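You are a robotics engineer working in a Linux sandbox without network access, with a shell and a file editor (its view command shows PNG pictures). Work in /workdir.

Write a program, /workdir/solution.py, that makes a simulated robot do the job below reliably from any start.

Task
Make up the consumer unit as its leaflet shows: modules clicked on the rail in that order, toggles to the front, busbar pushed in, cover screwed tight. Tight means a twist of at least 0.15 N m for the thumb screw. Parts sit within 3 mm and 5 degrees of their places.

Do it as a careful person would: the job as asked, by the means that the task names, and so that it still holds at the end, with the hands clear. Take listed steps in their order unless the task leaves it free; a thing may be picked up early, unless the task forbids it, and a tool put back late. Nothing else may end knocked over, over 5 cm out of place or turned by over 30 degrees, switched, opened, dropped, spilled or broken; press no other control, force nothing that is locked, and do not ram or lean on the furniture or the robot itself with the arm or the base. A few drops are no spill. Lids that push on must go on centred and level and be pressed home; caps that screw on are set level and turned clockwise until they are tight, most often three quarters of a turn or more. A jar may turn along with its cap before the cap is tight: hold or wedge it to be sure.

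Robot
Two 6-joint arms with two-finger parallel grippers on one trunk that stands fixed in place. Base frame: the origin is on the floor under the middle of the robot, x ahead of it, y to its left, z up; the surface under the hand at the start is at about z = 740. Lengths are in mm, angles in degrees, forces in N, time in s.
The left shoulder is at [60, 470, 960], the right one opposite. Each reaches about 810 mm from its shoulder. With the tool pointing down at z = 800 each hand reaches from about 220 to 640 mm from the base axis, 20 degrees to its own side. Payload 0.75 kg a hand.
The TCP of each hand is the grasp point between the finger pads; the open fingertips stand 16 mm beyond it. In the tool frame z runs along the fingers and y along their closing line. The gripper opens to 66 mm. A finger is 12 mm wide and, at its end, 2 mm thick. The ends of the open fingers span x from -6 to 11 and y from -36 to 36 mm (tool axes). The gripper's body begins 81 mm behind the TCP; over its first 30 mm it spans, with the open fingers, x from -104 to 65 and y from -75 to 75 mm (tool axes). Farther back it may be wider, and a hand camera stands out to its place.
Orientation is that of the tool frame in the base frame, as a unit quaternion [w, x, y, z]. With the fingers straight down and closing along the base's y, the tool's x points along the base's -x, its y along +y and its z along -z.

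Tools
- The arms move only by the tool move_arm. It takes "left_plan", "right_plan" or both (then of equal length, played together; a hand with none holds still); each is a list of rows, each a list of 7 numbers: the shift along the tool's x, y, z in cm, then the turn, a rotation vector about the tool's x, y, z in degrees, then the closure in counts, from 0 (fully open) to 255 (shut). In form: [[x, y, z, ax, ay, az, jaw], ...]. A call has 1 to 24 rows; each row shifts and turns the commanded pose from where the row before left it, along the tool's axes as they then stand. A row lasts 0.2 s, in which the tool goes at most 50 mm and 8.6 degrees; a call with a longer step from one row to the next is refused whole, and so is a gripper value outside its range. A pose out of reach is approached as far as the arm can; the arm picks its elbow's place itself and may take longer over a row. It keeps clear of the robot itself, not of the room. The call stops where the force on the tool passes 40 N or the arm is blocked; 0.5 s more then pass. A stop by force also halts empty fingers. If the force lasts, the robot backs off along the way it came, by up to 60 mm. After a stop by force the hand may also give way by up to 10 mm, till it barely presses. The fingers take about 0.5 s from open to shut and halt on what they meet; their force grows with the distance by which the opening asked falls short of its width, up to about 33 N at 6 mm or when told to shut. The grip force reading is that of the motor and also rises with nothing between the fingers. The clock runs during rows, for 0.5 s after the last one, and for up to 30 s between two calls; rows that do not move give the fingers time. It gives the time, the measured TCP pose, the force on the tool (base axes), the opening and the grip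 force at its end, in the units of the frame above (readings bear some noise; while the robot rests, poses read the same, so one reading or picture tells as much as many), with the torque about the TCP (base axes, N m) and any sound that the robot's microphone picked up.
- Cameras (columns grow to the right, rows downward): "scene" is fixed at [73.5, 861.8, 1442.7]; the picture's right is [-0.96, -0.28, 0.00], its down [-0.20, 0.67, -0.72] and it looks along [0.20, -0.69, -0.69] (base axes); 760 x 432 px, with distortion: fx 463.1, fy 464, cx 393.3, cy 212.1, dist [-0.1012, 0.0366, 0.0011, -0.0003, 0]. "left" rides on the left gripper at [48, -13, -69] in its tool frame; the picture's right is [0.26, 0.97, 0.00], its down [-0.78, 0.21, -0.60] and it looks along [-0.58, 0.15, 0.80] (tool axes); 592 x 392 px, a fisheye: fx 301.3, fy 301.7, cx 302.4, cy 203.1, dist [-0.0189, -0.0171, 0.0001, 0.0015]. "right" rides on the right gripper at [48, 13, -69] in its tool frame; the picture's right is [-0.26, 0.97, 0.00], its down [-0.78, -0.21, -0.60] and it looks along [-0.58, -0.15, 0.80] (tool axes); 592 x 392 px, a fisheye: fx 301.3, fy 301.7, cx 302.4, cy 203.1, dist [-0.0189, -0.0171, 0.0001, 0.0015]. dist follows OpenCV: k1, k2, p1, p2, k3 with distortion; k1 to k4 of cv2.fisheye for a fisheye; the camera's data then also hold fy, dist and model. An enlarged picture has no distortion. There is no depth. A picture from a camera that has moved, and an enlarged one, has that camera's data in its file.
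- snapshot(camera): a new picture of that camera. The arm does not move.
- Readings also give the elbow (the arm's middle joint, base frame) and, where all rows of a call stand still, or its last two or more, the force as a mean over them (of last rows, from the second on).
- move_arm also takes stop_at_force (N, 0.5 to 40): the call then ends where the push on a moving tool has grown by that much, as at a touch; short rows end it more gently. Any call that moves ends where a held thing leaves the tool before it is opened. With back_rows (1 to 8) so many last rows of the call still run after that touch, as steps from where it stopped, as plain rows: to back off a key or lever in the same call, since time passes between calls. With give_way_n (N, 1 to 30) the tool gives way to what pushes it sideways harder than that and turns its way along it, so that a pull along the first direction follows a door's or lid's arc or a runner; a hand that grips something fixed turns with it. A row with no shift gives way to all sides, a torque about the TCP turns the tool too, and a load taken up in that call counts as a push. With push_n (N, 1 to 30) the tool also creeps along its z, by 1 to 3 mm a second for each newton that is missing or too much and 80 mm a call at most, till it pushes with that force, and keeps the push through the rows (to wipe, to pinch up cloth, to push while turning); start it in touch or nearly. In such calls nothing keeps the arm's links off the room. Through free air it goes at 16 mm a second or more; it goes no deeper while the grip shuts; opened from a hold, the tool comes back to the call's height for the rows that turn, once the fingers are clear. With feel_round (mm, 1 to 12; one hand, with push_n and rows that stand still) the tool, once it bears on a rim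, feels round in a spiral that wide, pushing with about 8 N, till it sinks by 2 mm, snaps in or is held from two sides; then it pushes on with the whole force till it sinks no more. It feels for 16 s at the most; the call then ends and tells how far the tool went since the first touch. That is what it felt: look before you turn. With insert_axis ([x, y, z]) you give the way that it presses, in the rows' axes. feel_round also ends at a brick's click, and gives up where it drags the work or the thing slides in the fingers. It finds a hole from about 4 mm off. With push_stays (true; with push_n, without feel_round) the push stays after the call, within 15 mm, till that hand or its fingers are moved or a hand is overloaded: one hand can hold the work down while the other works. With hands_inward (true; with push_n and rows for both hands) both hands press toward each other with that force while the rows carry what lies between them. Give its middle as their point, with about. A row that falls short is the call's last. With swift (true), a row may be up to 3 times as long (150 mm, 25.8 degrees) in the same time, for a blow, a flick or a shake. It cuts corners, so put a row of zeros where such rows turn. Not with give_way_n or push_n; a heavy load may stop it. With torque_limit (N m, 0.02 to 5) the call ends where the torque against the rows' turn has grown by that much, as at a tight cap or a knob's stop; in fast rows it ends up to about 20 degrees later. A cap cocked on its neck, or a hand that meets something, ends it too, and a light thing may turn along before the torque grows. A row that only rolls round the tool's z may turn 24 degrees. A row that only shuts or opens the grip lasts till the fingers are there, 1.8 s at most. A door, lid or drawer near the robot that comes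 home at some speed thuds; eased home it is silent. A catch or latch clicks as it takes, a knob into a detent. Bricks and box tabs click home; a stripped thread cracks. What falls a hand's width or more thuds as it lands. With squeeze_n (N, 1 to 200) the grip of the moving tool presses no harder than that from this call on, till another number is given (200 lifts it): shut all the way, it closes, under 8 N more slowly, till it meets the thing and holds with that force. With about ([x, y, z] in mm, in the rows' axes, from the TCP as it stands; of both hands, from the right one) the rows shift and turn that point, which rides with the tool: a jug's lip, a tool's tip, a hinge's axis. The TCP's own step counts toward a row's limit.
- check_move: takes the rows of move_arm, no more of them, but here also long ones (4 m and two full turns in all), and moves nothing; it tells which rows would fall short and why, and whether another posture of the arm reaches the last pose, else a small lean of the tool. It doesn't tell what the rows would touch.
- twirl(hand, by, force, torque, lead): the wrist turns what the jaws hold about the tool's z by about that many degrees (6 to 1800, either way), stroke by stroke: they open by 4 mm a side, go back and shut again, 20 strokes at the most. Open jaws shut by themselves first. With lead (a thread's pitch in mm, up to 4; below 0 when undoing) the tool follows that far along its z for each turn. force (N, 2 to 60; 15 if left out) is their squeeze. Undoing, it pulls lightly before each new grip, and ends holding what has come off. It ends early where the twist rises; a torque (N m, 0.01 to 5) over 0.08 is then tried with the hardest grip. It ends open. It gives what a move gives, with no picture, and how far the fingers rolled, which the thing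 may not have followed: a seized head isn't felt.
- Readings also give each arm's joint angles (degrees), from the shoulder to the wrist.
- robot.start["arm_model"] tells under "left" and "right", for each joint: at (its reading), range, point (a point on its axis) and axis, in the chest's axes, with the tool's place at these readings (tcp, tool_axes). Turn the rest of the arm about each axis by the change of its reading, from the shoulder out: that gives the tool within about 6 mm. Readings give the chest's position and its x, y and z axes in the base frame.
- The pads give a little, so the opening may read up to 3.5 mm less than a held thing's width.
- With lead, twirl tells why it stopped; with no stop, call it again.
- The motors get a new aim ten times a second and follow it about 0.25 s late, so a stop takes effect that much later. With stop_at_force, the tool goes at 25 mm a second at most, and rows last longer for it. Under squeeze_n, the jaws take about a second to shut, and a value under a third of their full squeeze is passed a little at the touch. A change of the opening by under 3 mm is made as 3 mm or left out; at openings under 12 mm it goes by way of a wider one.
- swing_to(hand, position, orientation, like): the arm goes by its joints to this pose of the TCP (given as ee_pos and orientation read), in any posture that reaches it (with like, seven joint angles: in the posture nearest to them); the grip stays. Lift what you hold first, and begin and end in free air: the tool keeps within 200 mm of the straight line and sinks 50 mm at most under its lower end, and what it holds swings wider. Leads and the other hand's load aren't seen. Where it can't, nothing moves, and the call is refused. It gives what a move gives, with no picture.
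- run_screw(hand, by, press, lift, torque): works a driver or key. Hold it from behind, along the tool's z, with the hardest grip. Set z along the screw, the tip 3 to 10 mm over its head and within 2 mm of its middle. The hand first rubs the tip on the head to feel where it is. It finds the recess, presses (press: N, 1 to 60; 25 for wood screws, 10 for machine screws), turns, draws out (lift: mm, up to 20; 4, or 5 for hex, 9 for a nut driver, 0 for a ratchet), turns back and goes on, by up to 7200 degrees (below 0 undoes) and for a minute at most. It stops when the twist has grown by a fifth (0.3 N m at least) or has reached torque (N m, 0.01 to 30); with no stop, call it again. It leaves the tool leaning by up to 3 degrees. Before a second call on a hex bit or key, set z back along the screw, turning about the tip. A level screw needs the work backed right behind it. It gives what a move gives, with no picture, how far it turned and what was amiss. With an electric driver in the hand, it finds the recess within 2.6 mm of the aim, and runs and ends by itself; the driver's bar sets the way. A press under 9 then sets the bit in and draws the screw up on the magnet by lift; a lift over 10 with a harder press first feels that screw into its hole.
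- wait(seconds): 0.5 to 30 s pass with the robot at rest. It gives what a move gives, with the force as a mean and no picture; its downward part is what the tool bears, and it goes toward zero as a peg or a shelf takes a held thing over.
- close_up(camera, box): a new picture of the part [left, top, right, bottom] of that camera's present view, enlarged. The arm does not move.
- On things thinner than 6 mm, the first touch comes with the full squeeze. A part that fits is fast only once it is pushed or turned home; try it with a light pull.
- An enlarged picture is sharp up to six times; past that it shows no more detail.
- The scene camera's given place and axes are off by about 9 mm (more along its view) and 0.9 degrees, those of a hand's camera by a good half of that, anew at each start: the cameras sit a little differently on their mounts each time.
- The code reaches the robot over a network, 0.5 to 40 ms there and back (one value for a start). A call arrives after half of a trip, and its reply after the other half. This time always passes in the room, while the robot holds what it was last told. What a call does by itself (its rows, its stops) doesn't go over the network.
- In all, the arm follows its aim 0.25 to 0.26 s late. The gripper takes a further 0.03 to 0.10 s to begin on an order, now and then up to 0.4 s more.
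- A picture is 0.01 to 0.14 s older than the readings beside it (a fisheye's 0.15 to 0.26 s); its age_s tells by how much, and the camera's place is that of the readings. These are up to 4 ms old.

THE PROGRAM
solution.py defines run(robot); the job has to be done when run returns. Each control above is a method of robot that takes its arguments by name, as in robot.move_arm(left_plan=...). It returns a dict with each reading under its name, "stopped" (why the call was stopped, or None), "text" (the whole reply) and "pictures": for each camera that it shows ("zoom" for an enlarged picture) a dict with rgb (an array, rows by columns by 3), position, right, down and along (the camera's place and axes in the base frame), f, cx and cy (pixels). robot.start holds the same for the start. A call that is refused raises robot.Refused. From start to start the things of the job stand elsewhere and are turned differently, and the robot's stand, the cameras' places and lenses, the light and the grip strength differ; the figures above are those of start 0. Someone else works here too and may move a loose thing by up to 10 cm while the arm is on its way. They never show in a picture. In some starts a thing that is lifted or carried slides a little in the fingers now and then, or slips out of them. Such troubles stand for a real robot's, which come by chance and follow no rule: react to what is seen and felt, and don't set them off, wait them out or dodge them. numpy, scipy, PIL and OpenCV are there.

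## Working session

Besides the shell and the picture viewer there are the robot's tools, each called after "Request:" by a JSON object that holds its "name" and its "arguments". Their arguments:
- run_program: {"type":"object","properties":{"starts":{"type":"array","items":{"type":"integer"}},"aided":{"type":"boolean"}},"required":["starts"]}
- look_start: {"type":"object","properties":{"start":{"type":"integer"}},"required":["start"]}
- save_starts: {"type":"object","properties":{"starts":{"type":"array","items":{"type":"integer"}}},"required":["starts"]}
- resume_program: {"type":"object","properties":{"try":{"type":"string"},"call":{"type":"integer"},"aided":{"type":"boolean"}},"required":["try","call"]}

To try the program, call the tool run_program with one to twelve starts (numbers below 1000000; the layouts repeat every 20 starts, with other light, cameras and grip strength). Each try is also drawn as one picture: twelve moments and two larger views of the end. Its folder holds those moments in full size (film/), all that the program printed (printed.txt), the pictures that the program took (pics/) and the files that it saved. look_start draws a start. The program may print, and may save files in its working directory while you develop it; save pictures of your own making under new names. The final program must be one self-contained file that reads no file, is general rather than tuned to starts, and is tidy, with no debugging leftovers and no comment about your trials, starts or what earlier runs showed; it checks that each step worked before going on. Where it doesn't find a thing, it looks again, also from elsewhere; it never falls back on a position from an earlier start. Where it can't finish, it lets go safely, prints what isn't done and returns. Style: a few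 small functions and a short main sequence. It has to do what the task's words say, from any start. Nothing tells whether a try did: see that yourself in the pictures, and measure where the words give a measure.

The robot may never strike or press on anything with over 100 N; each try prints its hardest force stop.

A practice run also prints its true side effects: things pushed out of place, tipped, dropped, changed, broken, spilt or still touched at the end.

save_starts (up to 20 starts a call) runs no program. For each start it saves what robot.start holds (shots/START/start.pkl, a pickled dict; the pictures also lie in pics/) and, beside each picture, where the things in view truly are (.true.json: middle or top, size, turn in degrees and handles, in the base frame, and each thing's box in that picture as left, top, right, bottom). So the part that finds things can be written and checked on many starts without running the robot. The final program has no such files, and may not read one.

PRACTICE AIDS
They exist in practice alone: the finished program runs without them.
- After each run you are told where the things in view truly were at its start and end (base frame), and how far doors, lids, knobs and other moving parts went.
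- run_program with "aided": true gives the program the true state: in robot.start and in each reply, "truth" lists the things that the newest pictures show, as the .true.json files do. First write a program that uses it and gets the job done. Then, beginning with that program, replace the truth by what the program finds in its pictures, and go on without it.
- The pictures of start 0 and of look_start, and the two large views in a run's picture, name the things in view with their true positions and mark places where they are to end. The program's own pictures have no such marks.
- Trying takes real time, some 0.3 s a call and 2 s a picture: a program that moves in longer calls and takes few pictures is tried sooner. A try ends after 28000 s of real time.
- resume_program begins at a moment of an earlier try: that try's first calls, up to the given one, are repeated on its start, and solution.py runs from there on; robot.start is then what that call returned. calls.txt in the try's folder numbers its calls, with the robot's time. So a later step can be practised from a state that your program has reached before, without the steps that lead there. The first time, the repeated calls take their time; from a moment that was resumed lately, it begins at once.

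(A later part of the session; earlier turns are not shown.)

View /workdir/tmp/a.png

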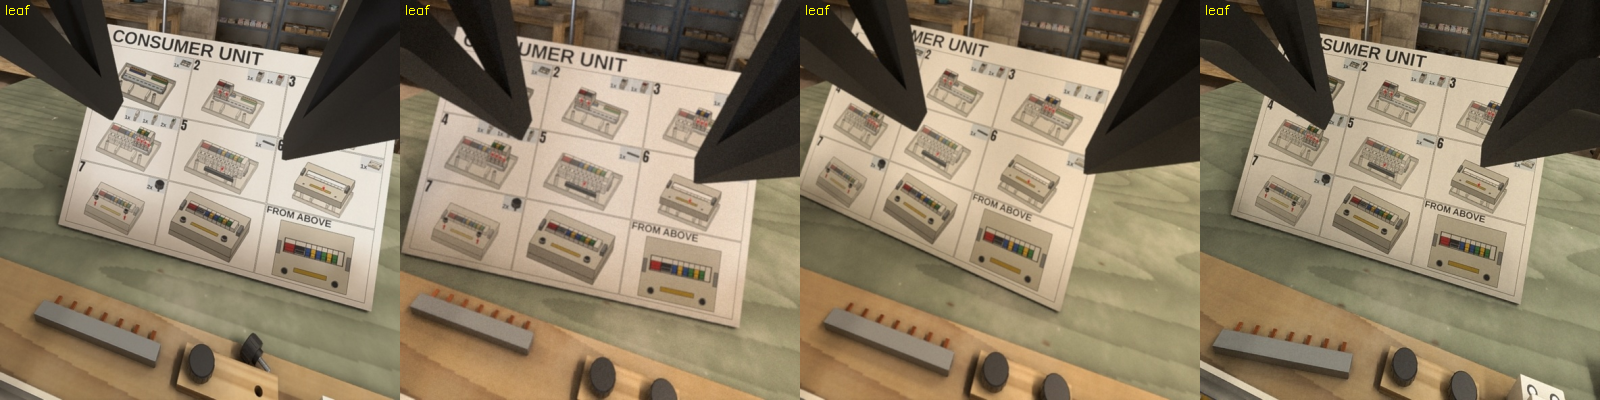

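View /workdir/runs/029_start2/film.png

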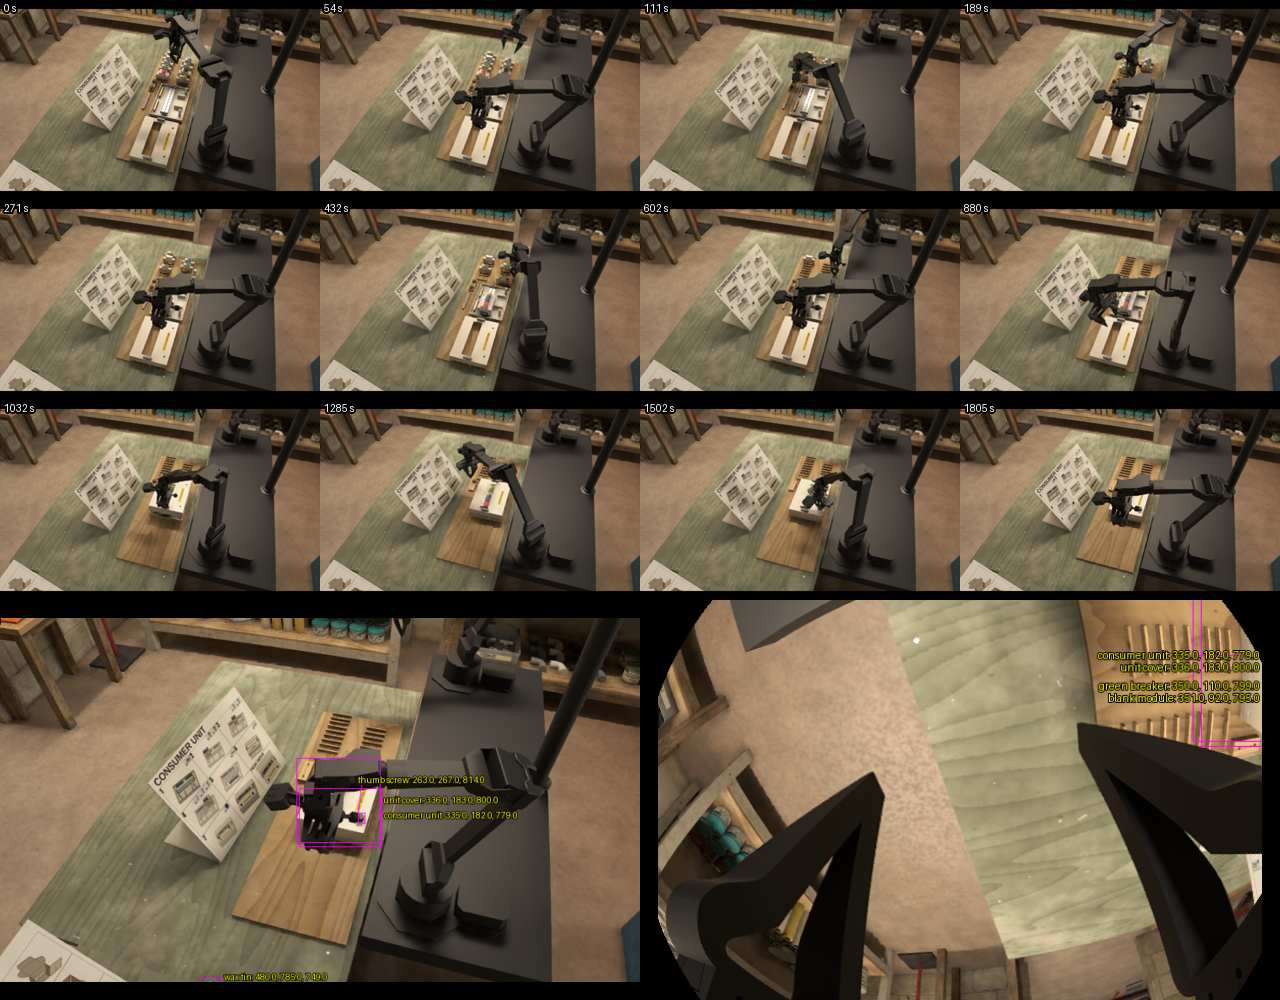

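```bash
cd /workdir/runs/029_start2; awk '/^STEP 9/,/^STEP 11/' dev.log | grep -v '^found\|^cal' | cut -c1-150
```

```text
STEP 9 click the blank module on
TAKE blank right [ 445.41 -169.89  747.53   -0.     -0.    -89.47] tool z [ 0. -0. -1.] (44.8, 62, 0, True) t 609.6
  refind blank 0.76 [-0.59  1.59  2.06  0.43  0.2  -0.47] 79
  settled [-0.34  0.25 -0.02  0.04 -0.09 -0.18]
  held blank 0.92 [-1.07  0.21 -0.    0.41  1.05  0.11] w 43.8 80
  grip vs plan [ 1.87  0.2  -0.25 -0.36  1.13  0.1 ]
 put down [ 240. -123.    0.   -0.    0.  -90.] 10.571670168465184
 lower [0. 0.] [ 2.2  -0.24  1.83 -0.18 -0.34 -0.18] [-3.8, -8.1, 4.5]
TAKE blank left [ 245.6   -63.    749.19   -0.21    0.16 -179.71] tool z [-0. -0. -1.] (44.8, 62, 0, True) t 659.9
  refind blank 0.82 [-3.31 -3.15 -1.88  0.38  0.16  0.06] 81
TROUBLE the blank part is not where it was 691.9
TAKE blank left [ 244.41  -63.39  747.53   -0.     -0.   -179.16] tool z [ 0. -0. -1.] (44.8, 62, 0, True) t 710.0
  refind blank 0.78 [-1.92 -2.73 -0.64  0.38  0.27 -0.37] 82
  settled [-0.35  0.71 -2.52  0.08  0.22  0.05]
  held blank 0.77 [-1.26 -0.84 -2.3   0.7   0.36 -0.01] w 43.9 83
  grip vs plan [ 0.75  0.33 -4.44 -0.67  0.41  0.26]
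  held blank 0.90 [-0.2  -0.06  1.31  0.08 -0.55  0.01] w 43.9 84
  refind unit 0.88 [ 0.06 -0.9   0.32 -0.02 -0.1  -0.06] 85
 off [ 6.44  0.96 92.2  -0.1  -0.35 -0.13]
  held blank 0.88 [ 0.   -0.08 -0.01 -0.05  0.03 -0.05] w 43.9 86
  refind unit 0.84 [-0.14 -0.96  0.08 -0.15  0.01  0.1 ] 87
 off [ 4.1   3.87 29.07  0.22 -0.31  0.09]
  held blank 0.75 [-0.35  0.02 -0.13 -0.03 -0.42  0.09] w 43.9 88
  refind unit 0.81 [ 0.41  0.79  0.71 -0.01 -0.06  0.  ] 89
 off [-0.75  0.54  8.97 -0.17  0.56  0.16]
 lower [0.4 0. ] [-0.56 -1.2   5.16 -0.02  0.5   0.04] [0.9, -1.5, 6.5]
 lower [0.4 0. ] [-0.51 -1.05  3.96  0.07  0.42  0.03] [-0.1, -1.6, 10.8]
 lower [1.04 0.74] [ 1.24  1.81  4.89  0.06 -0.1  -0.  ] [-4.1, 6.6, 7.5]
 lower [1.04 0.74] [ 1.14  1.73  4.57  0.04 -0.07 -0.  ] [-0.8, 3.9, 12.4]
 lower [ 0.52 -1.48] [ 0.55 -2.27  4.99 -0.01  0.01  0.05] [-3.7, 9.1, 4.2]
 lower [ 0.52 -1.48] [ 0.12 -2.61  4.31 -0.1   0.13  0.05] [-6.5, 9.9, 10.1]
 lower [0.72 1.65] [ 1.11  2.03  4.28 -0.31  0.12 -0.01] [-9.6, 11.9, 1.5]
 lower [0.72 1.65] [ 1.26  2.38  4.27 -0.23  0.09 -0.03] [2.8, -1.6, 10.0]
 lower [-0.28 -2.31] [ 0.25 -4.22  8.27  0.06  0.1   0.05] [-5.3, 6.6, 1.4]
 lower [-0.28 -2.31] [ 1.16 -4.19  4.7   0.1   0.07  0.06] [1.6, -2.2, 8.7]
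 lower [-0.28 -2.31] [ 1.59 -4.44  4.7   0.02 -0.05  0.01] [-1.6, 0.2, 11.3]
 lower [-1.39  3.39] [-0.28  5.11  6.14  0.22 -0.4   0.  ] [1.0, -2.3, 3.7]
 lower [-1.39  3.39] [-0.84  4.45  3.98  0.02 -0.2   0.03] [-1.1, 2.2, 7.6]
 lower [-1.39  3.39] [-0.79  4.49  3.98  0.02 -0.2   0.03] [-0.1, -0.4, 10.2]
TROUBLE the blank part would not go down into its place 801.9
 put down [-300.    137.      0.01   -0.      0.    -90.  ] 0.00546822221999298
 lower [0. 0.] [ 1.88  1.83  5.58  0.23 -0.44 -0.01] [6.9, -0.4, 13.4]
 lower [0. 0.] [ 1.88  2.23  4.59  0.47 -0.44 -0.29] [5.4, 0.3, 19.8]
TROUBLE the blank part would not go down into its place 815.6
  held blank 0.87 [ 0.86  0.59  4.72 -0.48  1.32 -0.31] w 43.8 90
  refind unit 0.88 [ 0.27  0.51 -0.64  0.02 -0.06 -0.  ] 91
 off [ 4.27  0.29 82.7  -0.19 -0.6   0.26]
  held blank 0.88 [-0.03 -0.05  0.3  -0.19  0.12 -0.13] w 43.8 92
  refind unit 0.84 [-0.38 -0.86  0.66 -0.06  0.05  0.1 ] 93
 off [ 3.21  0.63 25.68 -0.4  -0.19  0.08]
  held blank 0.83 [-0.19  0.05  0.02 -0.24 -0.16 -0.14] w 43.8 94
  refind unit 0.83 [ 0.33  0.11 -0.08 -0.02  0.02 -0.1 ] 95
 off [ 0.31 -0.08  8.37  0.01  0.22  0.08]
 lower [0.4 0. ] [-0.5  -2.11  4.1  -0.05  0.49  0.28] [1.5, -1.8, 11.6]
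 lower [0.4 0. ] [-0.49 -2.09  3.64 -0.05  0.5   0.27] [-3.4, 3.2, 13.7]
 lower [1.02 1.47] [-1.44 -1.45  3.31 -0.41  0.7   0.22] [-10.6, 12.9, 7.7]
 lower [1.02 1.47] [-0.94 -0.82  2.32 -0.57  0.54  0.23] [-1.5, 2.3, 15.7]
 press 8 [-0.45 -0.48  2.22 -0.74  0.68  0.22] [-5.6, 4.7, 13.2] 
 press 12 [-0.52 -0.58  2.12 -0.98  0.93  0.22] [-8.8, 11.8, 17.0] 
 press 16 [-0.81 -0.75  2.03 -1.14  0.93  0.13] [-9.2, 9.8, 22.1] 
 press 20 [-1.37 -1.35 -1.73 -1.37  1.19  0.15] [-8.1, 8.9, 21.9] snap
CHECKPOINT 10 call 438
STEP 10 lay the busbar
TAKE busbar left [480.04 208.52 747.53  -0.     0.   -89.87] tool z [-0. -0. -1.] (13.5, 42, 0.0, True) t 853.7
  refind busbar 0.71 [-0.04 -1.6  -1.9   0.1  -0.7   0.12] 96
  settled [-0.5  -0.43 -3.36 -0.19 -0.06 -0.01]
TROUBLE the fingers missed the busbar part 871.6
TAKE busbar left [474.91 208.2  747.53  -0.    -0.   -92.56] tool z [ 0. -0. -1.] (13.5, 42, 0.0, True) t 889.5
  refind busbar 0.65 [-0.79 -0.58 -1.5   0.2   0.09  0.24] 97
  settled [ 1.01 -0.8   0.85 -0.32 -0.37  0.12]
  held busbar 0.76 [-0.37 -0.15 -1.85  0.48  1.33 -0.52] w 12.8 98
  grip vs plan [-0.98 -0.29 -0.75  0.52 -1.38 -0.53]
  held busbar 0.84 [-0.07 -0.06  0.81  1.62 -0.52  0.38] w 12.8 99
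  refind unit 0.78 [ 0.53 -0.37  0.43  0.09 -0.05 -0.15] 100
 off [ 0.44  2.77 76.09 -1.17 -0.46 -0.5 ]
  held busbar 0.87 [ 0.13 -0.24 -1.35  0.56  0.   -0.02] w 12.8 101
  refind unit 0.77 [-0.11 -0.73  0.44 -0.03  0.06  0.1 ] 102
 off [-0.13  0.47 35.57 -0.32 -0.14 -0.13]
  held busbar 0.88 [-0.01 -0.19 -0.52  0.   -0.72  0.17] w 12.8 103
  refind unit 0.81 [ 0.07 -0.66  0.86 -0.17  0.04  0.16] 104
 off [-0.46 -0.97  5.77 -0.08 -0.54 -0.19]
 lower [0. 0.] [-0.63  0.11  0.67 -0.02  0.43  0.2 ] [1.5, -3.6, 11.5]
  held busbar 0.88 [-0.01  0.03  0.1  -0.03 -0.2   0.01] w 12.8 105
  refind unit 0.79 [-0.65  1.54 -0.73  0.03  0.04 -0.02] 106
 off [0.03 0.71 1.27 0.17 0.15 0.21]
CHECKPOINT 11 call 489
STEP 11 push the busbar in
```

```bash
cd /workdir/runs/029_start2; awk '/^STEP 11/,/^STEP 16/' dev.log | grep -v '^found\|^cal\|held\|refind unit' | cut -c1-130
```

```text
STEP 11 push the busbar in
  refind busbar 0.70 [-0.35  1.17 -1.76  0.47 -0.35 -0.02] 108
 bar [ 18.12 -50.96  31.27   0.36   0.29   0.1 ] tip [ 17.8  -67.82  73.46] [0.9, -2.2, 4.2]
  refind busbar 0.74 [ 0.27 -0.95 -0.25  0.03  0.05  0.18] 110
 bar [ 18.19 -50.79  29.15   0.32   0.37   0.35] tip [ 15.34 -63.12  33.15] [4.0, -8.9, -5.4]
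  refind busbar 0.74 [-0.62  0.43 -1.23 -0.04 -1.82 -0.15] 112
 bar [ 18.22 -49.5   29.14   1.92  -0.14  -0.14] tip [ 19.49 -57.78  34.65] [-5.4, 11.4, 2.7]
  refind busbar 0.81 [ 0.32 -0.01 -0.65 -0.27  1.09 -0.18] 114
 bar [ 18.01 -40.85  29.76  -1.26  -0.12  -0.12] tip [ 17.85 -48.28  35.07] [-4.3, 8.6, 2.8]
  refind busbar 0.92 [-0.45 -0.2  -0.08  0.04  0.1  -0.17] 116
 bar [ 18.65 -33.4   29.84  -0.24   0.07  -0.17] tip [ 20.94 -40.79  34.98] [-14.3, 1.1, -2.8]
CHECKPOINT 12 call 503
STEP 12 put the cover on
TAKE cover left [344.57 462.44 747.53   0.    -0.   -89.78] tool z [ 0.  0. -1.] (10, 30, 0, True) t 1001.6
  refind cover 0.83 [-1.1  -0.55  0.24  0.34  0.29 -0.09] 117
  settled [-0.24 -0.48  0.4   0.04 -0.1   0.05]
  grip vs plan [-0.12 -1.31  2.1  -0.25 -0.88  0.32]
 off [-4.63  0.28 81.04 -0.62  1.45  0.39]
 off [-0.65 -1.07 48.46 -0.58  0.28 -0.26]
 off [ 0.1   0.24 27.47 -0.27  0.27  0.14]
 off [-1.4  -1.17 17.71 -0.16  0.52  0.35]
 lower [0. 0.] [ 0.32  1.02 15.89  0.24 -0.11  0.31] [1.4, -1.0, 2.7]
 lower [-0.22 -0.71] [-0.69 -0.23 20.4   0.23 -0.07  0.17] [-8.6, 6.4, -1.1]
 lower [ 0.26 -2.05] [ 1.74 -0.67 26.82  0.33 -0.13 -0.19] [-8.8, 5.7, -2.2]
 lower [-0.96  0.36] [-0.43  2.66 34.21  0.28 -0.17  0.07] [-2.0, 1.2, 0.0]
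 lower [-2.15 -1.95] [-2.11 -1.22 41.72  0.09 -0.17  0.22] [4.0, -1.0, 2.5]
 lower [ 1.28 -1.09] [ 2.12 -1.44 46.29  0.15 -0.05 -0.03] [2.1, -1.2, 2.9]
TROUBLE the cover part would not go down into its place 1058.8
 off [ 1.97  1.97 85.31  0.17  0.17  0.37]
 off [-1.29  3.79 53.99  0.73 -0.72 -0.49]
 off [ 0.46 -0.52 29.44 -0.1   0.08  0.03]
 off [-0.72 -2.39 19.83 -0.32  0.25  0.25]
 lower [0. 0.] [ 0.67  2.98 17.93  0.47 -0.37  0.22] [3.9, -1.0, 11.1]
 lower [-0.47 -2.09] [-0.86 -0.59 21.18  0.07 -0.13  0.12] [2.0, -1.3, 2.3]
 lower [ 0.14 -3.17] [ 1.24 -1.77 23.8   0.38 -0.16  0.15] [2.8, -0.6, 3.5]
 lower [-0.73  0.01] [-0.85  0.84 26.47 -0.02  0.1   0.13] [-10.3, 4.6, -0.9]
 lower [-0.73  0.01] [-0.32  1.78 26.69  0.28 -0.13 -0.27] [2.9, -0.4, 3.0]
 lower [-2.01 -1.68] [-0.65  1.15 32.94  0.42 -0.24  0.06] [2.7, 0.1, 3.4]
 lower [ 0.4  -2.48] [ 1.89 -2.1  38.48  0.35 -0.37 -0.19] [-11.2, 4.8, -3.3]
TROUBLE the cover part would not go down into its place 1101.9
 put down [-260.     47.      0.01    0.      0.     -0.  ] 0.03379557502869699
 lower [0. 0.] [ 2.42 -0.04  6.69 -0.07 -0.37  0.09] [-4.3, -0.1, 0.8]
 lower [0. 0.] [ 2.79 -1.15  1.96 -0.03 -0.46  0.04] [-5.4, -1.1, 0.7]
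TAKE cover left [408.13 437.66 747.53   0.    -0.   -89.33] tool z [ 0.  0. -1.] (10, 30, 0, True) t 1129.3
  refind cover 0.82 [ 1.46  0.25  0.73  0.22  0.23 -0.07] 135
  settled [-1.03  1.39 -1.7   0.08  0.06 -0.32]
  grip vs plan [-0.17 -1.55  0.09  0.86 -1.46 -0.05]
 off [-2.41  1.55 83.86  0.92  0.78  0.31]
 off [ 1.55  2.04 48.66 -0.02  0.01  0.03]
 off [ 0.3  -0.41 28.21 -0.24  0.47 -0.03]
 off [-1.84 -2.72 19.27 -0.37  0.07 -0.25]
 lower [0. 0.] [ 1.35  3.07 18.83  0.58 -0.32  0.17] [4.6, -2.5, 8.6]
 lower [-0.94 -2.15] [-3.2  -5.17 19.02 -0.36  0.39 -0.08] [-10.9, 5.8, -2.4]
 lower [-0.94 -2.15] [-2.51 -4.8  16.41 -0.45  0.3  -0.03] [-7.8, 4.8, 2.7]
 lower [-0.94 -2.15] [-1.64 -4.64 16.15 -0.31  0.1  -0.36] [-2.1, 0.4, 7.6]
 lower [ 0.21 -0.4 ] [ 0.19  0.   16.39  0.07  0.01 -0.04] [2.3, -0.7, 3.8]
 lower [ 0.21 -0.4 ] [ 0.14 -0.04 13.44 -0.06  0.1  -0.08] [-2.1, 1.0, 1.3]
 lower [ 0.21 -0.4 ] [ 0.74  0.96 12.41  0.12 -0.   -0.1 ] [1.5, -0.9, 2.9]
 lower [-0.31  0.88] [ 0.99  1.69 17.29  0.29 -0.24 -0.23] [3.2, -1.7, 9.1]
 lower [-2.5  -0.76] [-4.68 -1.79 20.04  0.01  0.13  0.13] [-3.0, 1.0, -0.5]
 lower [-2.5  -0.76] [-2.95 -1.04 17.59  0.22  0.04  0.05] [-5.2, 3.9, 0.0]
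 lower [-2.5  -0.76] [-2.77 -0.55 15.44  0.25  0.03  0.07] [-6.9, 2.4, 0.0]
 lower [-2.5  -0.76] [-2.88  0.23 12.73  0.22  0.06  0.15] [-6.0, 2.9, 0.4]
 lower [-2.5  -0.76] [-3.12 -0.66 10.44  0.18 -0.01  0.12] [-1.3, -1.5, 1.2]
 lower [-2.5  -0.76] [-3.04 -1.    8.47  0.04 -0.09 -0.1 ] [-6.7, 2.9, -0.1]
 lower [-2.5  -0.76] [-2.99  1.67  7.46  0.61 -0.17  0.19] [3.4, -2.1, 3.3]
 lower [ 1.54 -1.93] [ 0.56 -1.89 10.75 -0.01  0.09  0.23] [-8.8, 8.1, 0.2]
TROUBLE the cover part would not go down into its place 1228.4
 off [ 3.39  2.89 87.01  2.11  0.12  0.26]
 off [-1.93  2.84 55.86  0.52 -0.64 -0.99]
 off [-1.68 -0.21 28.43 -0.04  0.15  0.3 ]
 off [-0.75 -2.1  18.39 -0.11  0.34  0.42]
 lower [0. 0.] [ 1.69  1.54 14.14  0.33 -0.19 -0.27] [-0.8, -0.6, 4.1]
 lower [0. 0.] [ 0.91  1.5   9.58  0.34 -0.06 -0.1 ] [-5.2, 1.6, -0.7]
 lower [0. 0.] [ 1.49  1.91  6.67  0.37 -0.1  -0.08] [-1.0, -0.7, 3.9]
 lower [0. 0.] [ 1.69  1.82  2.96  0.27 -0.09 -0.1 ] [-0.8, 0.4, 6.2]
 lower [0. 0.] [ 1.8   1.87  1.48  0.38 -0.2  -0.03] [-7.1, 4.7, 4.4]
 off [ 0.68  0.54  1.26 -0.52  0.33 -0.27]
  refind cover 0.87 [-1.6   0.2  -1.94 -0.19  0.01  0.17] 155
 cover [ 0.83  0.31  0.75 -0.74  0.23 -0.03]
CHECKPOINT 13 call 646
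STEP 13 stand the right screw
TAKE screw left [481.14 103.46 749.53   0.     0.   -42.27] tool z [-0.  0. -1.] (22.6, 36, 0.0, True) t 1267.9
  refind screw 0.83 [-0.55 -1.16  2.51 -0.14  0.31 -2.53] 157
  settled [-1.09  0.35 -3.28  0.23  0.22  0.08]
  grip vs plan [-0.56  0.03 -1.33 -0.35  0.3   0.62]
 off [-1.37  2.12 45.08  0.82 -0.4   0.29]
 off [-0.27 -2.37 16.64  0.56  0.05 -0.57]
 off [ 1.4   0.21  8.2  -0.06 -0.15 -0.08]
 lower [0. 0.] [ 1.15  1.64  7.42  0.56 -0.21  0.29] [1.6, 0.0, 12.3]
 lower [-0.81 -1.15] [-1.61 -0.96  8.67  0.2   0.   -0.08] [-3.4, 7.5, 3.7]
 lower [-0.81 -1.15] [-1.   -0.79  8.63  0.24 -0.15 -0.1 ] [-2.5, 7.1, 8.2]
 lower [-0.11 -2.1 ] [ 3.28 -2.05 12.07 -0.02 -0.57 -0.35] [-4.4, 6.5, 2.8]
 lower [-2.4   1.29] [-1.75  1.71 17.51 -0.14 -0.23 -0.  ] [-0.7, -0.9, 3.4]
 lower [-2.4   1.29] [-2.26  1.86 15.64 -0.06  0.03  0.1 ] [-1.0, 4.4, 3.9]
 lower [-2.4   1.29] [-1.77  2.05 14.85  0.08 -0.17  0.11] [2.0, -1.7, 4.8]
 lower [-2.66 -0.6 ] [-2.74  0.32 19.27  0.07  0.02 -0.01] [0.9, -3.2, 5.2]
 lower [-2.66 -0.6 ] [-2.06  0.09 17.42  0.08  0.   -0.09] [0.2, 0.1, 4.8]
 lower [-2.66 -0.6 ] [-1.42  0.17 15.82  0.14 -0.08 -0.05] [0.0, -1.0, 4.6]
 lower [-2.66 -0.6 ] [-1.59  0.06 13.89  0.06  0.06 -0.05] [2.4, -3.8, 4.3]
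 lower [-2.66 -0.6 ] [-1.41 -0.14 12.83  0.06 -0.08 -0.04] [1.1, -0.6, 3.6]
 lower [ 0.28 -0.5 ] [ 1.94  0.64 17.12  0.32 -0.19  0.25] [-0.7, 2.6, 3.3]
TROUBLE the screw part would not go down into its place 1345.9
 off [-2.49 -1.33 44.01 -1.59  2.88  0.32]
 off [-0.4  -0.09 15.59 -0.49  0.31 -0.18]
 off [-0.96 -0.56  8.05 -0.09 -0.02 -0.09]
 lower [0. 0.] [ 1.33  0.46  6.34  0.05 -0.08 -0.08] [1.2, -3.4, 5.1]
 lower [0. 0.] [ 1.37  0.49  4.25  0.04 -0.05 -0.08] [1.8, -4.9, 6.7]
 lower [0. 0.] [ 1.89 -0.57  2.06 -0.05 -0.24 -0.04] [2.7, -5.6, 8.4]
 lower [0. 0.] [ 1.89 -0.57  2.06 -0.05 -0.24 -0.04] [-3.5, 4.8, 6.0]
 lower [-1.33  0.4 ] [-0.77  1.6   4.91  0.29  0.    0.07] [2.7, -3.7, 8.5]
 lower [-1.33  0.4 ] [-0.36  1.83  4.73  0.37 -0.12 -0.02] [1.4, -2.0, 10.9]
 lower [-1.07 -2.38] [-2.13 -2.95  8.15  0.07  0.27 -0.14] [0.3, 2.2, 5.9]
 lower [-1.07 -2.38] [-1.83 -3.14  7.99  0.14  0.23 -0.08] [0.6, -1.6, 12.4]
 lower [0.21 1.77] [-1.25  2.59  8.36 -0.34  0.29 -0.  ] [-7.2, 11.8, 2.4]
 lower [0.21 1.77] [-0.71  2.9   7.5  -0.29  0.2  -0.  ] [0.1, 2.6, 9.2]
 lower [-0.79 -0.7 ] [-1.62 -0.93 10.78  0.18  0.06  0.07] [1.9, -2.2, 4.6]
 lower [-0.79 -0.7 ] [-1.96 -1.13  7.12  0.04  0.31  0.07] [-1.6, 1.2, 4.1]
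 lower [-0.79 -0.7 ] [-1.61 -0.93  5.19  0.13  0.14  0.07] [2.1, -2.5, 10.9]
 lower [-0.79 -0.7 ] [-0.73 -0.45  4.76  0.24 -0.05  0.07] [1.8, -4.8, 14.1]
 lower [ 1.67 -0.39] [ 0.6  -2.35  5.73 -0.19  0.35 -0.14] [-6.3, 9.8, 1.7]
 lower [ 1.67 -0.39] [ 0.96 -2.06  2.35 -0.2   0.41 -0.16] [-0.3, 0.4, 4.5]
 lower [ 1.67 -0.39] [ 1.24 -1.9   1.53 -0.18  0.37 -0.15] [-0.3, -1.1, 10.0]
 off [ 0.99 -0.08  1.87  0.29 -0.4  -0.27]
CHECKPOINT 14 call 723
STEP 14 start the right screw
  refind screw 0.84 [-0.1  -1.36  4.37 -0.41 -0.02 -0.89] 174
 knob [ 86.32 -72.1   59.38   0.03  -0.41  -0.89]
 stroke 0.141 -100.0 21.5 None snap
  twist 0.094
 stroke -0.017 -101.0 21.3 None snap
CHECKPOINT 15 call 746
STEP 15 stand the left screw
TAKE screw left [481.46  50.93 749.53   0.     0.   139.35] tool z [ 0.2  -0.17 -0.97] (22.6, 36, 1.0, True) t 1435.4
  refind screw 0.87 [-1.95 -1.47  2.38 -0.04 -0.18 -3.03] 175
  settled [-0.05 -0.3  -1.62 -0.01  0.27 -0.16]
  grip vs plan [ 0.69 -0.02 -1.03  0.55 -0.04  0.08]
 off [ 3.   -0.19 44.91  0.87 -0.47  0.03]
 off [ 0.45 -0.42 15.6  -0.16  0.05 -0.18]
 off [-0.01  1.16  8.12 -0.01  0.06 -0.13]
 lower [0. 0.] [ 0.53 -0.43  3.47  0.07 -0.11 -0.21] [-0.5, 0.9, 3.6]
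 lower [0. 0.] [ 1.52 -1.26 -0.02 -0.13 -0.08 -0.58] [-2.0, -2.8, 9.6]
 off [ 2.23 -0.35 -1.29  1.1  -0.64 -1.07]
CHECKPOINT 16 call 771
STEP 16 tighten the left screw
```

```bash
cd /workdir/runs/029_start0; awk '/^STEP 9/,0' dev.log | grep -v '^found\|^cal\|refind unit' | cut -c1-130; echo; grep -c . kin.log; grep held dev.log | awk '{gsub(/[][]/," "); if ($6>2.5||$6<-2.5) print}' | cut -c1-100
```

```text
STEP 9 click the blank module on
TAKE blank right [ 402.13 -189.39  747.09    0.     -0.    -91.04] tool z [ 0.  0. -1.] (44.8, 62, 0, True) t 588.5
  refind blank 0.86 [-0.25  0.31  0.48  0.37  0.13 -0.25] 79
  settled [ 1.24 -0.47 -0.2  -0.03  0.09 -0.15]
  held blank 0.93 [-0.22 -1.7  -1.13  0.76  0.45  0.17] w 43.7 80
  grip vs plan [ 0.93  0.59 -1.76 -0.76  0.51 -0.04]
 put down [ 240. -123.    0.   -0.   -0.  -90.] 10.595422807505248
 lower [0. 0.] [ 1.35  0.65  2.88  0.32 -0.21  0.15] [1.2, 3.8, 4.9]
TAKE blank left [206.61 -77.43 749.8   -0.21  -0.35 179.03] tool z [ 0.01 -0.   -1.  ] (44.8, 62, 0, True) t 635.3
  refind blank 0.74 [-0.15 -0.39 -1.89  0.02  0.31  0.35] 81
  settled [-1.57  1.43 -3.63  0.25  0.33 -0.27]
  held blank 0.81 [ 1.05  1.72 -1.51  0.08  0.79  0.02] w 43.7 82
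  grip vs plan [ 1.48  0.08 -4.67 -0.33  0.46 -0.25]
  held blank 0.93 [-0.18 -0.04  1.04  0.05 -0.57  0.06] w 43.7 83
 off [ 7.32 -3.54 90.7   0.01  0.03 -0.25]
  held blank 0.88 [ 0.   -0.    0.07 -0.09  0.06 -0.06] w 43.7 85
 off [ 5.55  2.53 30.13 -0.04 -0.19  0.49]
  held blank 0.84 [-0.   -0.03  0.25 -0.09  0.17 -0.14] w 43.7 87
 off [-0.2   1.66  9.54 -0.02 -0.47  0.24]
 lower [0.4 0. ] [-0.96 -0.18  3.49 -0.13  0.27  0.37] [-5.9, 10.6, 5.7]
 lower [0.4 0. ] [-0.37  0.67  2.82  0.1   0.19  0.37] [-0.2, 2.6, 13.9]
 lower [ 0.94 -0.47] [ 0.14 -0.73  3.56 -0.16  0.23 -0.27] [-0.3, 3.4, 10.7]
 lower [ 1.12 -0.96] [-0.73 -3.37  4.   -0.49  0.57 -0.1 ] [-3.4, 6.6, 5.1]
 lower [ 1.12 -0.96] [ 0.7  -2.42  3.94 -0.28  0.26 -0.1 ] [-6.9, 11.0, 7.4]
 lower [0.91 2.03] [0.04 2.86 5.96 0.04 0.27 0.01] [-3.2, 4.7, 4.3]
 lower [0.91 2.03] [ 1.19  3.92  4.49  0.3  -0.02  0.29] [5.1, -3.3, 10.8]
 lower [-0.04 -3.01] [ 1.02 -5.57  9.4  -0.3  -0.02 -0.23] [-3.8, 6.0, 3.2]
 lower [-0.04 -3.01] [ 0.9  -5.05  7.3  -0.02 -0.19 -0.11] [3.3, -3.4, 5.0]
 lower [-0.04 -3.01] [-0.19 -5.88  3.89 -0.25  0.15  0.02] [-8.6, 16.8, 2.2]
 lower [-0.04 -3.01] [ 0.07 -5.81  3.49 -0.26  0.16  0.18] [-0.5, 1.9, 13.1]
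 lower [-0.09  3.66] [ 0.58  3.32  6.28 -0.02 -0.09 -0.46] [-9.7, 13.0, 2.2]
TROUBLE the blank part would not go down into its place 721.0
  held blank 0.90 [-0.92  0.12 -0.23  0.06 -1.12  0.09] w 43.7 89
 off [ 4.36  0.57 93.05  0.32  0.44  0.05]
  held blank 0.88 [ 0.01 -0.05  0.06 -0.11  0.05 -0.1 ] w 43.7 91
 off [ 5.9   1.42 27.48 -0.1   0.12  0.16]
  held blank 0.83 [ 0.01 -0.12 -0.12  0.21 -0.02  0.03] w 43.7 93
 off [ 0.28  0.14  7.74 -0.33  0.01  0.  ]
 lower [0.4 0. ] [0.14 0.5  3.36 0.18 0.1  0.28] [1.6, -1.1, 11.2]
 lower [0.4 0. ] [0.31 0.76 2.86 0.27 0.03 0.26] [-2.7, 5.0, 16.5]
 lower [ 0.46 -0.53] [-0.45 -0.2   2.66  0.05  0.21  0.23] [3.0, -3.4, 10.6]
 lower [ 1.06 -1.39] [ 0.   -3.89  4.12 -0.38  0.45 -0.17] [-4.9, 8.3, 8.8]
 lower [ 1.06 -1.39] [-0.09 -3.95  3.85 -0.4   0.47 -0.17] [-5.0, 6.6, 12.4]
 lower [1.4  2.67] [-0.07  2.34  3.74 -0.1   0.42 -0.31] [-2.8, 5.3, 7.5]
 lower [1.4  2.67] [ 1.57  3.62  3.36  0.05 -0.09 -0.1 ] [5.6, -5.9, 15.2]
 lower [ 0.18 -2.16] [ 0.71 -3.21  6.18  0.02 -0.1  -0.1 ] [-1.1, 2.1, 4.2]
 lower [ 0.18 -2.16] [ 0.71 -3.97  4.15 -0.18 -0.05 -0.03] [-1.6, 2.0, 7.9]
 lower [ 0.18 -2.16] [ 0.65 -4.01  3.96 -0.19 -0.03 -0.03] [-1.1, 0.8, 10.5]
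 lower [-0.27  3.25] [ 0.09  2.81  5.35 -0.08 -0.1   0.06] [-7.9, 9.6, 2.2]
 lower [-0.27  3.25] [ 0.74  3.97  4.13 -0.02 -0.33 -0.1 ] [-3.2, 0.8, 4.1]
TROUBLE the blank part would not go down into its place 764.2
 put down [-340.    137.      0.01   -0.     -0.    -90.  ] 0.003702571018054983
 lower [0. 0.] [ 0.5  -1.48 -0.33 -0.51 -0.17 -0.17] [3.1, -0.2, 6.5]
TAKE blank left [474.52 499.08 747.09   0.    -0.   176.74] tool z [ 0.  0. -1.] (44.8, 62, 0, True) t 792.6
  refind blank 0.84 [ 0.22  0.29 -0.56  0.29 -0.04  1.88] 95
  settled [-0.44 -0.21 -1.83  0.05  0.06 -0.11]
  held blank 0.83 [-0.9  -1.08 -1.57  0.32  0.65  0.21] w 43.7 96
  grip vs plan [ 2.04  0.3  -3.43 -0.14  0.59 -0.17]
  held blank 0.82 [-0.34 -0.02  1.43 -0.08 -0.41 -0.08] w 43.7 97
 off [-2.27  3.13 83.46  0.33  1.1   0.22]
  held blank 0.87 [-0.1  -0.03 -0.05 -0.19 -0.13 -0.13] w 43.7 99
 off [ 6.12  1.58 27.24 -0.09  0.37 -0.02]
  held blank 0.82 [ 0.07 -0.17  0.03  0.22  0.12  0.02] w 43.7 101
 off [-0.35 -0.78  6.69 -0.07 -0.02  0.14]
 lower [0.4 0. ] [-1.5  -0.44  2.64  0.05  0.42  0.32] [-9.0, 13.3, 9.5]
 lower [0.4 0. ] [-0.31  0.29  2.12  0.19  0.22  0.3 ] [-5.3, 6.7, 14.3]
 press 8 [0.31 0.68 1.53 0.52 0.27 0.23] [-0.4, 3.1, 16.1] 
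 press 12 [-0.14  0.2  -1.58  0.47  0.51  0.24] [-0.2, 2.4, 19.7] snap
CHECKPOINT 10 call 463
STEP 10 lay the busbar
TAKE busbar left [449.04 190.86 747.09   0.    -0.   -91.02] tool z [ 0.  0. -1.] (13.5, 42, 0.0, True) t 859.8
  refind busbar 0.66 [-1.57 -1.16 -2.78  0.31  0.14 -0.4 ] 103
  settled [ 0.77  0.52  0.55  0.07 -0.12  0.23]
  held busbar 0.82 [-0.15  0.63 -4.01  2.15  0.7  -0.09] w 12.7 104
  grip vs plan [-0.98 -0.65 -3.66  2.25 -0.61  0.03]
  held busbar 0.90 [-0.12 -0.06  0.38  0.22 -0.01 -0.01] w 12.7 105
 off [-1.31  1.55 74.78  0.   -0.05  0.17]
  held busbar 0.88 [ 0.16 -0.01 -0.95 -0.13 -0.26 -0.14] w 12.7 107
 off [ 0.18  0.29 36.09  0.51 -0.36 -0.07]
  held busbar 0.86 [ 0.   -0.06 -0.13 -0.33 -0.09 -0.04] w 12.7 109
 off [-0.03  0.28  6.55  0.61 -0.16 -0.23]
 lower [0. 0.] [-1.52 -0.09  0.42 -0.3   0.37  0.1 ] [-3.7, 5.9, 8.1]
  held busbar 0.82 [-0.3  -0.52 -2.04 -0.75 -0.73  0.35] w 12.7 111
 off [ 0.48 -1.02  2.71  0.44 -0.42 -0.29]
TROUBLE the busbar lies askew 900.0
  held busbar 0.88 [ 0.09  0.24  0.56  1.31 -0.78 -0.1 ] w 12.7 113
 off [ 0.3  -0.78 72.57 -1.31 -0.83  0.15]
  held busbar 0.89 [ 0.2   0.05  0.2  -0.16  0.27 -0.06] w 12.7 115
 off [ 1.2   0.72 36.33  0.08 -0.01 -0.08]
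  held busbar 0.84 [-0.05 -0.43 -0.94 -0.64 -0.75  0.44] w 12.7 117
 off [-0.33 -0.68  7.51  0.67 -0.51 -0.76]
 lower [0. 0.] [ 0.9   1.69  3.14  0.19 -0.07  0.16] [0.6, 1.6, 10.1]
 lower [0. 0.] [ 0.84  1.66  2.81  0.14 -0.07  0.17] [-0.1, 0.8, 12.2]
TROUBLE the busbar part would not go down into its place 925.2
TROUBLE there is no room to put the busbar part down 927.7
  held busbar 0.85 [-0.11  0.33  1.33  0.57  0.43 -0.2 ] w 12.7 119
 off [ 3.89  1.73 75.53 -0.25 -0.53  0.62]
  held busbar 0.88 [ 0.17  0.13 -0.08  0.09  0.5  -0.25] w 12.7 121
 off [ 0.08 -0.87 33.42 -0.25  0.57  0.67]
  held busbar 0.85 [-0.   -0.24 -0.37 -0.61 -0.27  0.26] w 12.7 123
 off [-0.87 -0.75  5.41  0.76  0.18 -0.82]
 lower [0. 0.] [-0.72  0.24  1.81 -0.2   0.21  0.08] [-6.1, 9.5, 6.1]
TROUBLE the busbar part would not go down into its place 947.1
TROUBLE there is no room to put the busbar part down 949.6
FAILED lay the busbar

236
  held busbar 0.82  -0.15  0.63 -4.01  2.15  0.7  -0.09  w 12.7 104
```

```bash
cd /workdir/runs/029_start1; grep -v '^cal\|refind unit\|held\|^ off\|settled\|grip vs' dev.log | awk '/^STEP [25-9] /{p=1} /^STEP (3|10)/{p=0} /^STEP 12/{p=0} p' | cut -c1-130 | head -120
```

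```text
STEP 2 click the black module on
ROOM blue right [329.27 -72.21 748.46  -0.    -0.   -89.86] tool z [ 0. -0. -1.] (44.8, 62, 0, True)
  refind blue 0.77 [ 0.42  0.26  1.44 -0.08  0.38  0.06] 9
 put down [ 200. -133.    0.   -0.   -0.  -90.] 15.047397089199357
 lower [0. 0.] [ 0.62 -1.58  3.98  0.05 -0.44  0.27] [2.4, 8.8, 8.8]
 lower [0. 0.] [ 0.7  -1.57  2.92  0.04 -0.5   0.34] [-8.0, -22.8, 7.5]
TAKE black right [ 336.69 -155.75  766.16  -39.31  -82.26   -7.92] tool z [ 0.27 -0.26 -0.93] (44.8, 62, 2, False) t 174.5
  refind black 0.85 [ 0.71  0.78  0.56 -0.3   0.02 -0.15] 11
 put down [444.   117.     8.7    0.16  90.   179.79] 28.19582711281542
 lower [0. 0.] [ 0.35 -3.36  3.16 -0.51 -0.09  0.44] [-9.4, -4.6, 3.7]
 lower [0. 0.] [-1.55 -0.85  2.37 -0.26  0.33  0.21] [-5.5, -2.3, 10.4]
TAKE black right [ 502.88 -164.5   759.46   39.81 -103.2   -48.34] tool z [-0.01  0.75 -0.66] (44.8, 62, 1.5, False) t 204.1
  refind black 0.77 [ 1.66 -0.32 -1.04 -0.32 -0.44 -1.35] 13
 put down [ 300. -133.    0.    0.   -0.   90.] 10.609960436975014
 lower [0. 0.] [ 2.19  1.11  3.38 -0.2  -0.18  0.33] [-2.5, -10.6, 12.1]
TROUBLE the black part would not go down into its place 227.5
 put down [ 400. -103.    0.   -0.   -0.  180.] 0.08482289127227224
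 lower [0. 0.] [-0.73 -2.39  5.24 -0.44  0.23 -0.16] [0.4, 2.1, 2.0]
 lower [0. 0.] [ 0.16 -2.89  3.19 -0.62 -0.08  0.11] [-4.6, -7.3, 8.5]
 lower [0. 0.] [ 0.12 -2.94  3.16 -0.69 -0.07  0.2 ] [-6.5, -10.6, 10.9]
TROUBLE the black part would not go down into its place 241.1
 put down [ 400. -103.    0.   -0.   -0.  180.] 0.08482289127227224
 lower [0. 0.] [-0.03 -0.69  5.15 -0.25 -0.1  -0.02] [-1.2, -4.5, 1.8]
 lower [0. 0.] [ 0.94 -1.2   3.06 -0.46 -0.37  0.09] [-3.1, -6.6, 8.2]
 lower [0. 0.] [ 0.78 -1.19  2.95 -0.53 -0.33  0.19] [-4.7, -10.2, 9.9]
found unit 0.91 [357.14 274.33 748.46  -0.     0.   -90.14]
found cover 0.94 [368.84 559.6  748.46  -0.     0.   -90.12]
found black 0.90 [ 281.75 -125.44  748.46   -0.      0.     90.76]
found blue 0.77 [ 251.7    73.53  748.46    0.     -0.   -179.47]
found yellow 0.83 [327.82  95.39 748.46   0.    -0.   -89.71]
found blue 0.74 [461.13 -24.16 748.46  -0.     0.   -89.74]
found green 0.80 [328.81 -23.19 748.46   0.     0.   -90.  ]
found green 0.78 [461.06  25.23 748.46  -0.     0.   -90.08]
found blank 0.82 [463.91 -71.69 748.46  -0.     0.    90.33]
found busbar 0.89 [511.77 336.1  748.46  -0.     0.   -89.92]
found screw 0.91 [ 500.95  147.35  750.46    0.      0.   -110.96]
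found screw 0.92 [501.5  199.68 750.46   0.    -0.   -20.72]
found unit 0.91 [357.12 273.93 748.46  -0.     0.   -90.13]
found cover 0.94 [369.2  559.55 748.46  -0.     0.   -90.15]
found black 0.89 [ 281.49 -125.2   748.46   -0.      0.     90.56]
found blue 0.80 [ 250.82   73.2   748.46   -0.     -0.   -179.56]
found yellow 0.82 [326.76  94.59 748.46   0.     0.   -90.06]
found blue 0.75 [461.15 -23.86 748.46  -0.     0.   -89.66]
found green 0.84 [328.27 -22.43 748.46  -0.     0.   -89.67]
found yellow 0.75 [ 462.91 -116.62  748.46   -0.      0.    -89.94]
found blank 0.85 [463.49 -72.24 748.46  -0.    -0.    90.14]
found busbar 0.89 [512.78 335.76 748.46  -0.     0.   -89.75]
found screw 0.92 [ 501.06  147.21  750.46    0.      0.   -104.16]
found screw 0.88 [ 501.75  199.67  750.46    0.     -0.   -104.74]
found unit 0.90 [358.2  274.46 748.46   0.     0.   -90.12]
found cover 0.92 [369.04 559.62 748.46  -0.    -0.   -89.95]
found black 0.88 [ 281.51 -125.2   748.46   -0.      0.     90.61]
found blue 0.82 [463.32 -21.32 748.46  -0.    -0.   -89.94]
found yellow 0.82 [326.76  94.55 748.46   0.     0.   -90.03]
found blue 0.80 [ 250.81   73.19  748.46   -0.     -0.   -179.57]
found green 0.88 [328.18 -22.62 748.46  -0.    -0.   -89.71]
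found yellow 0.78 [ 464.23 -117.27  748.46   -0.     -0.    -89.74]
found blank 0.83 [463.07 -71.83 748.46  -0.    -0.    90.25]
found busbar 0.88 [512.56 336.13 748.46  -0.     0.   -89.71]
found screw 0.93 [ 501.61  146.77  750.46    0.      0.   -145.21]
found screw 0.89 [501.98 199.51 750.46   0.    -0.   -20.15]
TAKE black right [ 281.51 -125.2   748.46   -0.      0.     90.61] tool z [-0. -0. -1.] (44.8, 62, 0.0, False) t 348.2
  refind black 0.80 [ 0.89  0.49  1.77 -0.13  0.31 -0.26] 15
 put down [ 340. -133.    0.    0.   -0.   90.] 10.593823962335794
 lower [0. 0.] [ 0.38 -1.34  3.76 -0.07 -0.33 -0.2 ] [1.8, 3.3, 6.8]
 lower [0. 0.] [-0.16 -1.79  2.9  -0.19 -0.06  0.04] [-3.0, -4.5, 13.1]
TAKE black left [252.25 -61.77 751.23  -0.07   0.2   -0.04] tool z [-0. -0. -1.] (44.8, 62, 0, True) t 385.7
  refind black 0.85 [-3.58 -3.83 -2.31 -0.22 -0.35 -0.28] 17
 lower [0.4 0. ] [ 0.37 -2.44  3.92  0.28  0.22  0.39] [-7.8, 4.5, 4.0]
 lower [0.4 0. ] [ 0.42 -2.24 -0.09  0.1   0.14  0.24] [-6.5, 3.1, 9.8]
 press 8 [-0.35 -2.24 -0.9   0.25  0.23  0.39] [4.8, -1.6, 15.8] snap
CHECKPOINT 3 call 220
STEP 5 click the blue module on
TAKE blue left [ 250.81   73.19  748.46   -0.     -0.   -179.57] tool z [ 0. -0. -1.] (44.8, 62, 0, True) t 616.2
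  refind blue 0.82 [-1.1   0.53 -1.12 -0.16  0.28 -0.24] 45
 lower [0.4 0. ] [ 0.47 -1.41  1.48 -0.04  0.12  0.07] [3.4, -2.6, 5.0]
 press 8 [ 0.19 -1.15  0.25  0.16  0.14  0.14] [5.6, -2.3, 14.0] 
 press 12 [ 0.19 -1.14  0.05  0.16  0.14  0.14] [1.6, -1.4, 19.4] 
 press 16 [ 0.27 -0.56 -0.87  0.33  0.15  0.14] [3.9, -1.1, 26.7] snap
CHECKPOINT 6 call 318
STEP 6 click the green module on
TAKE green left [328.18 -22.62 748.46  -0.    -0.   -89.71] tool z [ 0. -0. -1.] (44.8, 62, 0, True) t 653.1
  refind green 0.81 [-2.29 -2.45 -0.21  0.03  0.02 -0.39] 53
 lower [0.4 0. ] [ 0.43 -1.17  1.54  0.08  0.21 -0.06] [3.5, -2.2, 4.7]
 press 8 [ 0.12 -0.98  0.62  0.16  0.3  -0.16] [6.7, -4.0, 15.7] 
 press 12 [ 0.29 -0.77 -0.69  0.25  0.23 -0.24] [3.4, -0.3, 18.1] snap
CHECKPOINT 7 call 340
STEP 7 click the yellow module on
TAKE yellow left [326.76  94.55 748.46   0.     0.   -90.03] tool z [-0.  0. -1.] (44.8, 62, 0, True) t 688.2
  refind yellow 0.80 [-0.14  1.51 -1.13  0.36 -0.17 -0.13] 61
 lower [0.4 0. ] [ 0.21 -0.66  2.74  0.09 -0.13  0.11] [7.0, -4.1, 4.3]
 lower [0.4 0. ] [-0.05 -0.98  0.62 -0.03 -0.01  0.09] [-7.7, 8.2, 7.9]
 press 8 [ 0.07 -0.94  0.44  0.06  0.07  0.17] [8.4, -3.9, 16.6] 
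 press 12 [ 0.59 -0.31 -0.28  0.18 -0.03  0.14] [3.4, -0.7, 17.0] snap
CHECKPOINT 8 call 361
STEP 8 click the green module on
TROUBLE no green part was found 725.2
found unit 0.82 [357.66 274.   748.46  -0.    -0.   -90.11]
found cover 0.87 [368.77 559.25 748.46  -0.     0.   -90.03]
found green 0.71 [461.88  26.83 748.46   0.     0.   -87.96]
found blank 0.74 [463.37 -70.73 748.46  -0.     0.    90.06]
found busbar 0.88 [512.99 336.2  748.46  -0.     0.   -89.94]
found screw 0.90 [ 502.02  146.71  750.46    0.     -0.   -147.17]
found screw 0.90 [ 502.22  199.52  750.46    0.     -0.   -153.46]
TAKE green left [461.88  26.83 748.46   0.     0.   -87.96] tool z [ 0.01 -0.37 -0.93] (44.8, 62, 1, False) t 745.4
  refind green 0.78 [ 0.37 -2.77  0.63  0.05 -0.46 -1.94] 69
 put down [-200.  107.    0.   -0.   -0.  -90.] 10.267645240172145
 lower [0. 0.] [ 2.64 -4.82  0.26 -0.82 -0.24  0.14] [-14.8, -1.5, 7.5]
TAKE green left [490.05 475.3  748.82  -0.15   0.82 179.94] tool z [-0.01 -0.   -1.  ] (44.8, 62, 0, True) t 800.7
  refind green 0.79 [ 1.34 -0.47 -0.91 -0.11 -0.72 -0.04] 71
 lower [0.4 0. ] [ 1.32 -1.21  3.02 -0.12  0.03  0.  ] [2.8, -1.4, 4.4]
 lower [0.4 0. ] [ 1.   -0.92  0.57  0.21 -0.13 -0.05] [-3.4, 1.5, 12.2]
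 press 8 [ 0.9  -1.03  0.18  0.17 -0.1  -0.05] [2.0, -0.9, 17.6] 
 press 12 [ 0.97 -0.68 -0.75  0.29 -0.2  -0.03] [5.3, -1.2, 25.2] snap
CHECKPOINT 9 call 420
STEP 9 click the blank module on
TAKE blank right [463.37 -70.73 748.46  -0.     0.    90.06] tool z [-0. -0. -1.] (44.8, 62, 0.0, False) t 772.3
  refind blank 0.72 [2.3  0.52 2.03 0.57 0.35 0.16] 79
 put down [ 220. -123.    0.   -0.   -0.  -90.] 10.621814803085773
 lower [0. 0.] [ 0.43 -2.36  3.65 -0.2  -0.33 -0.06] [8.5, 26.3, -3.6]
```

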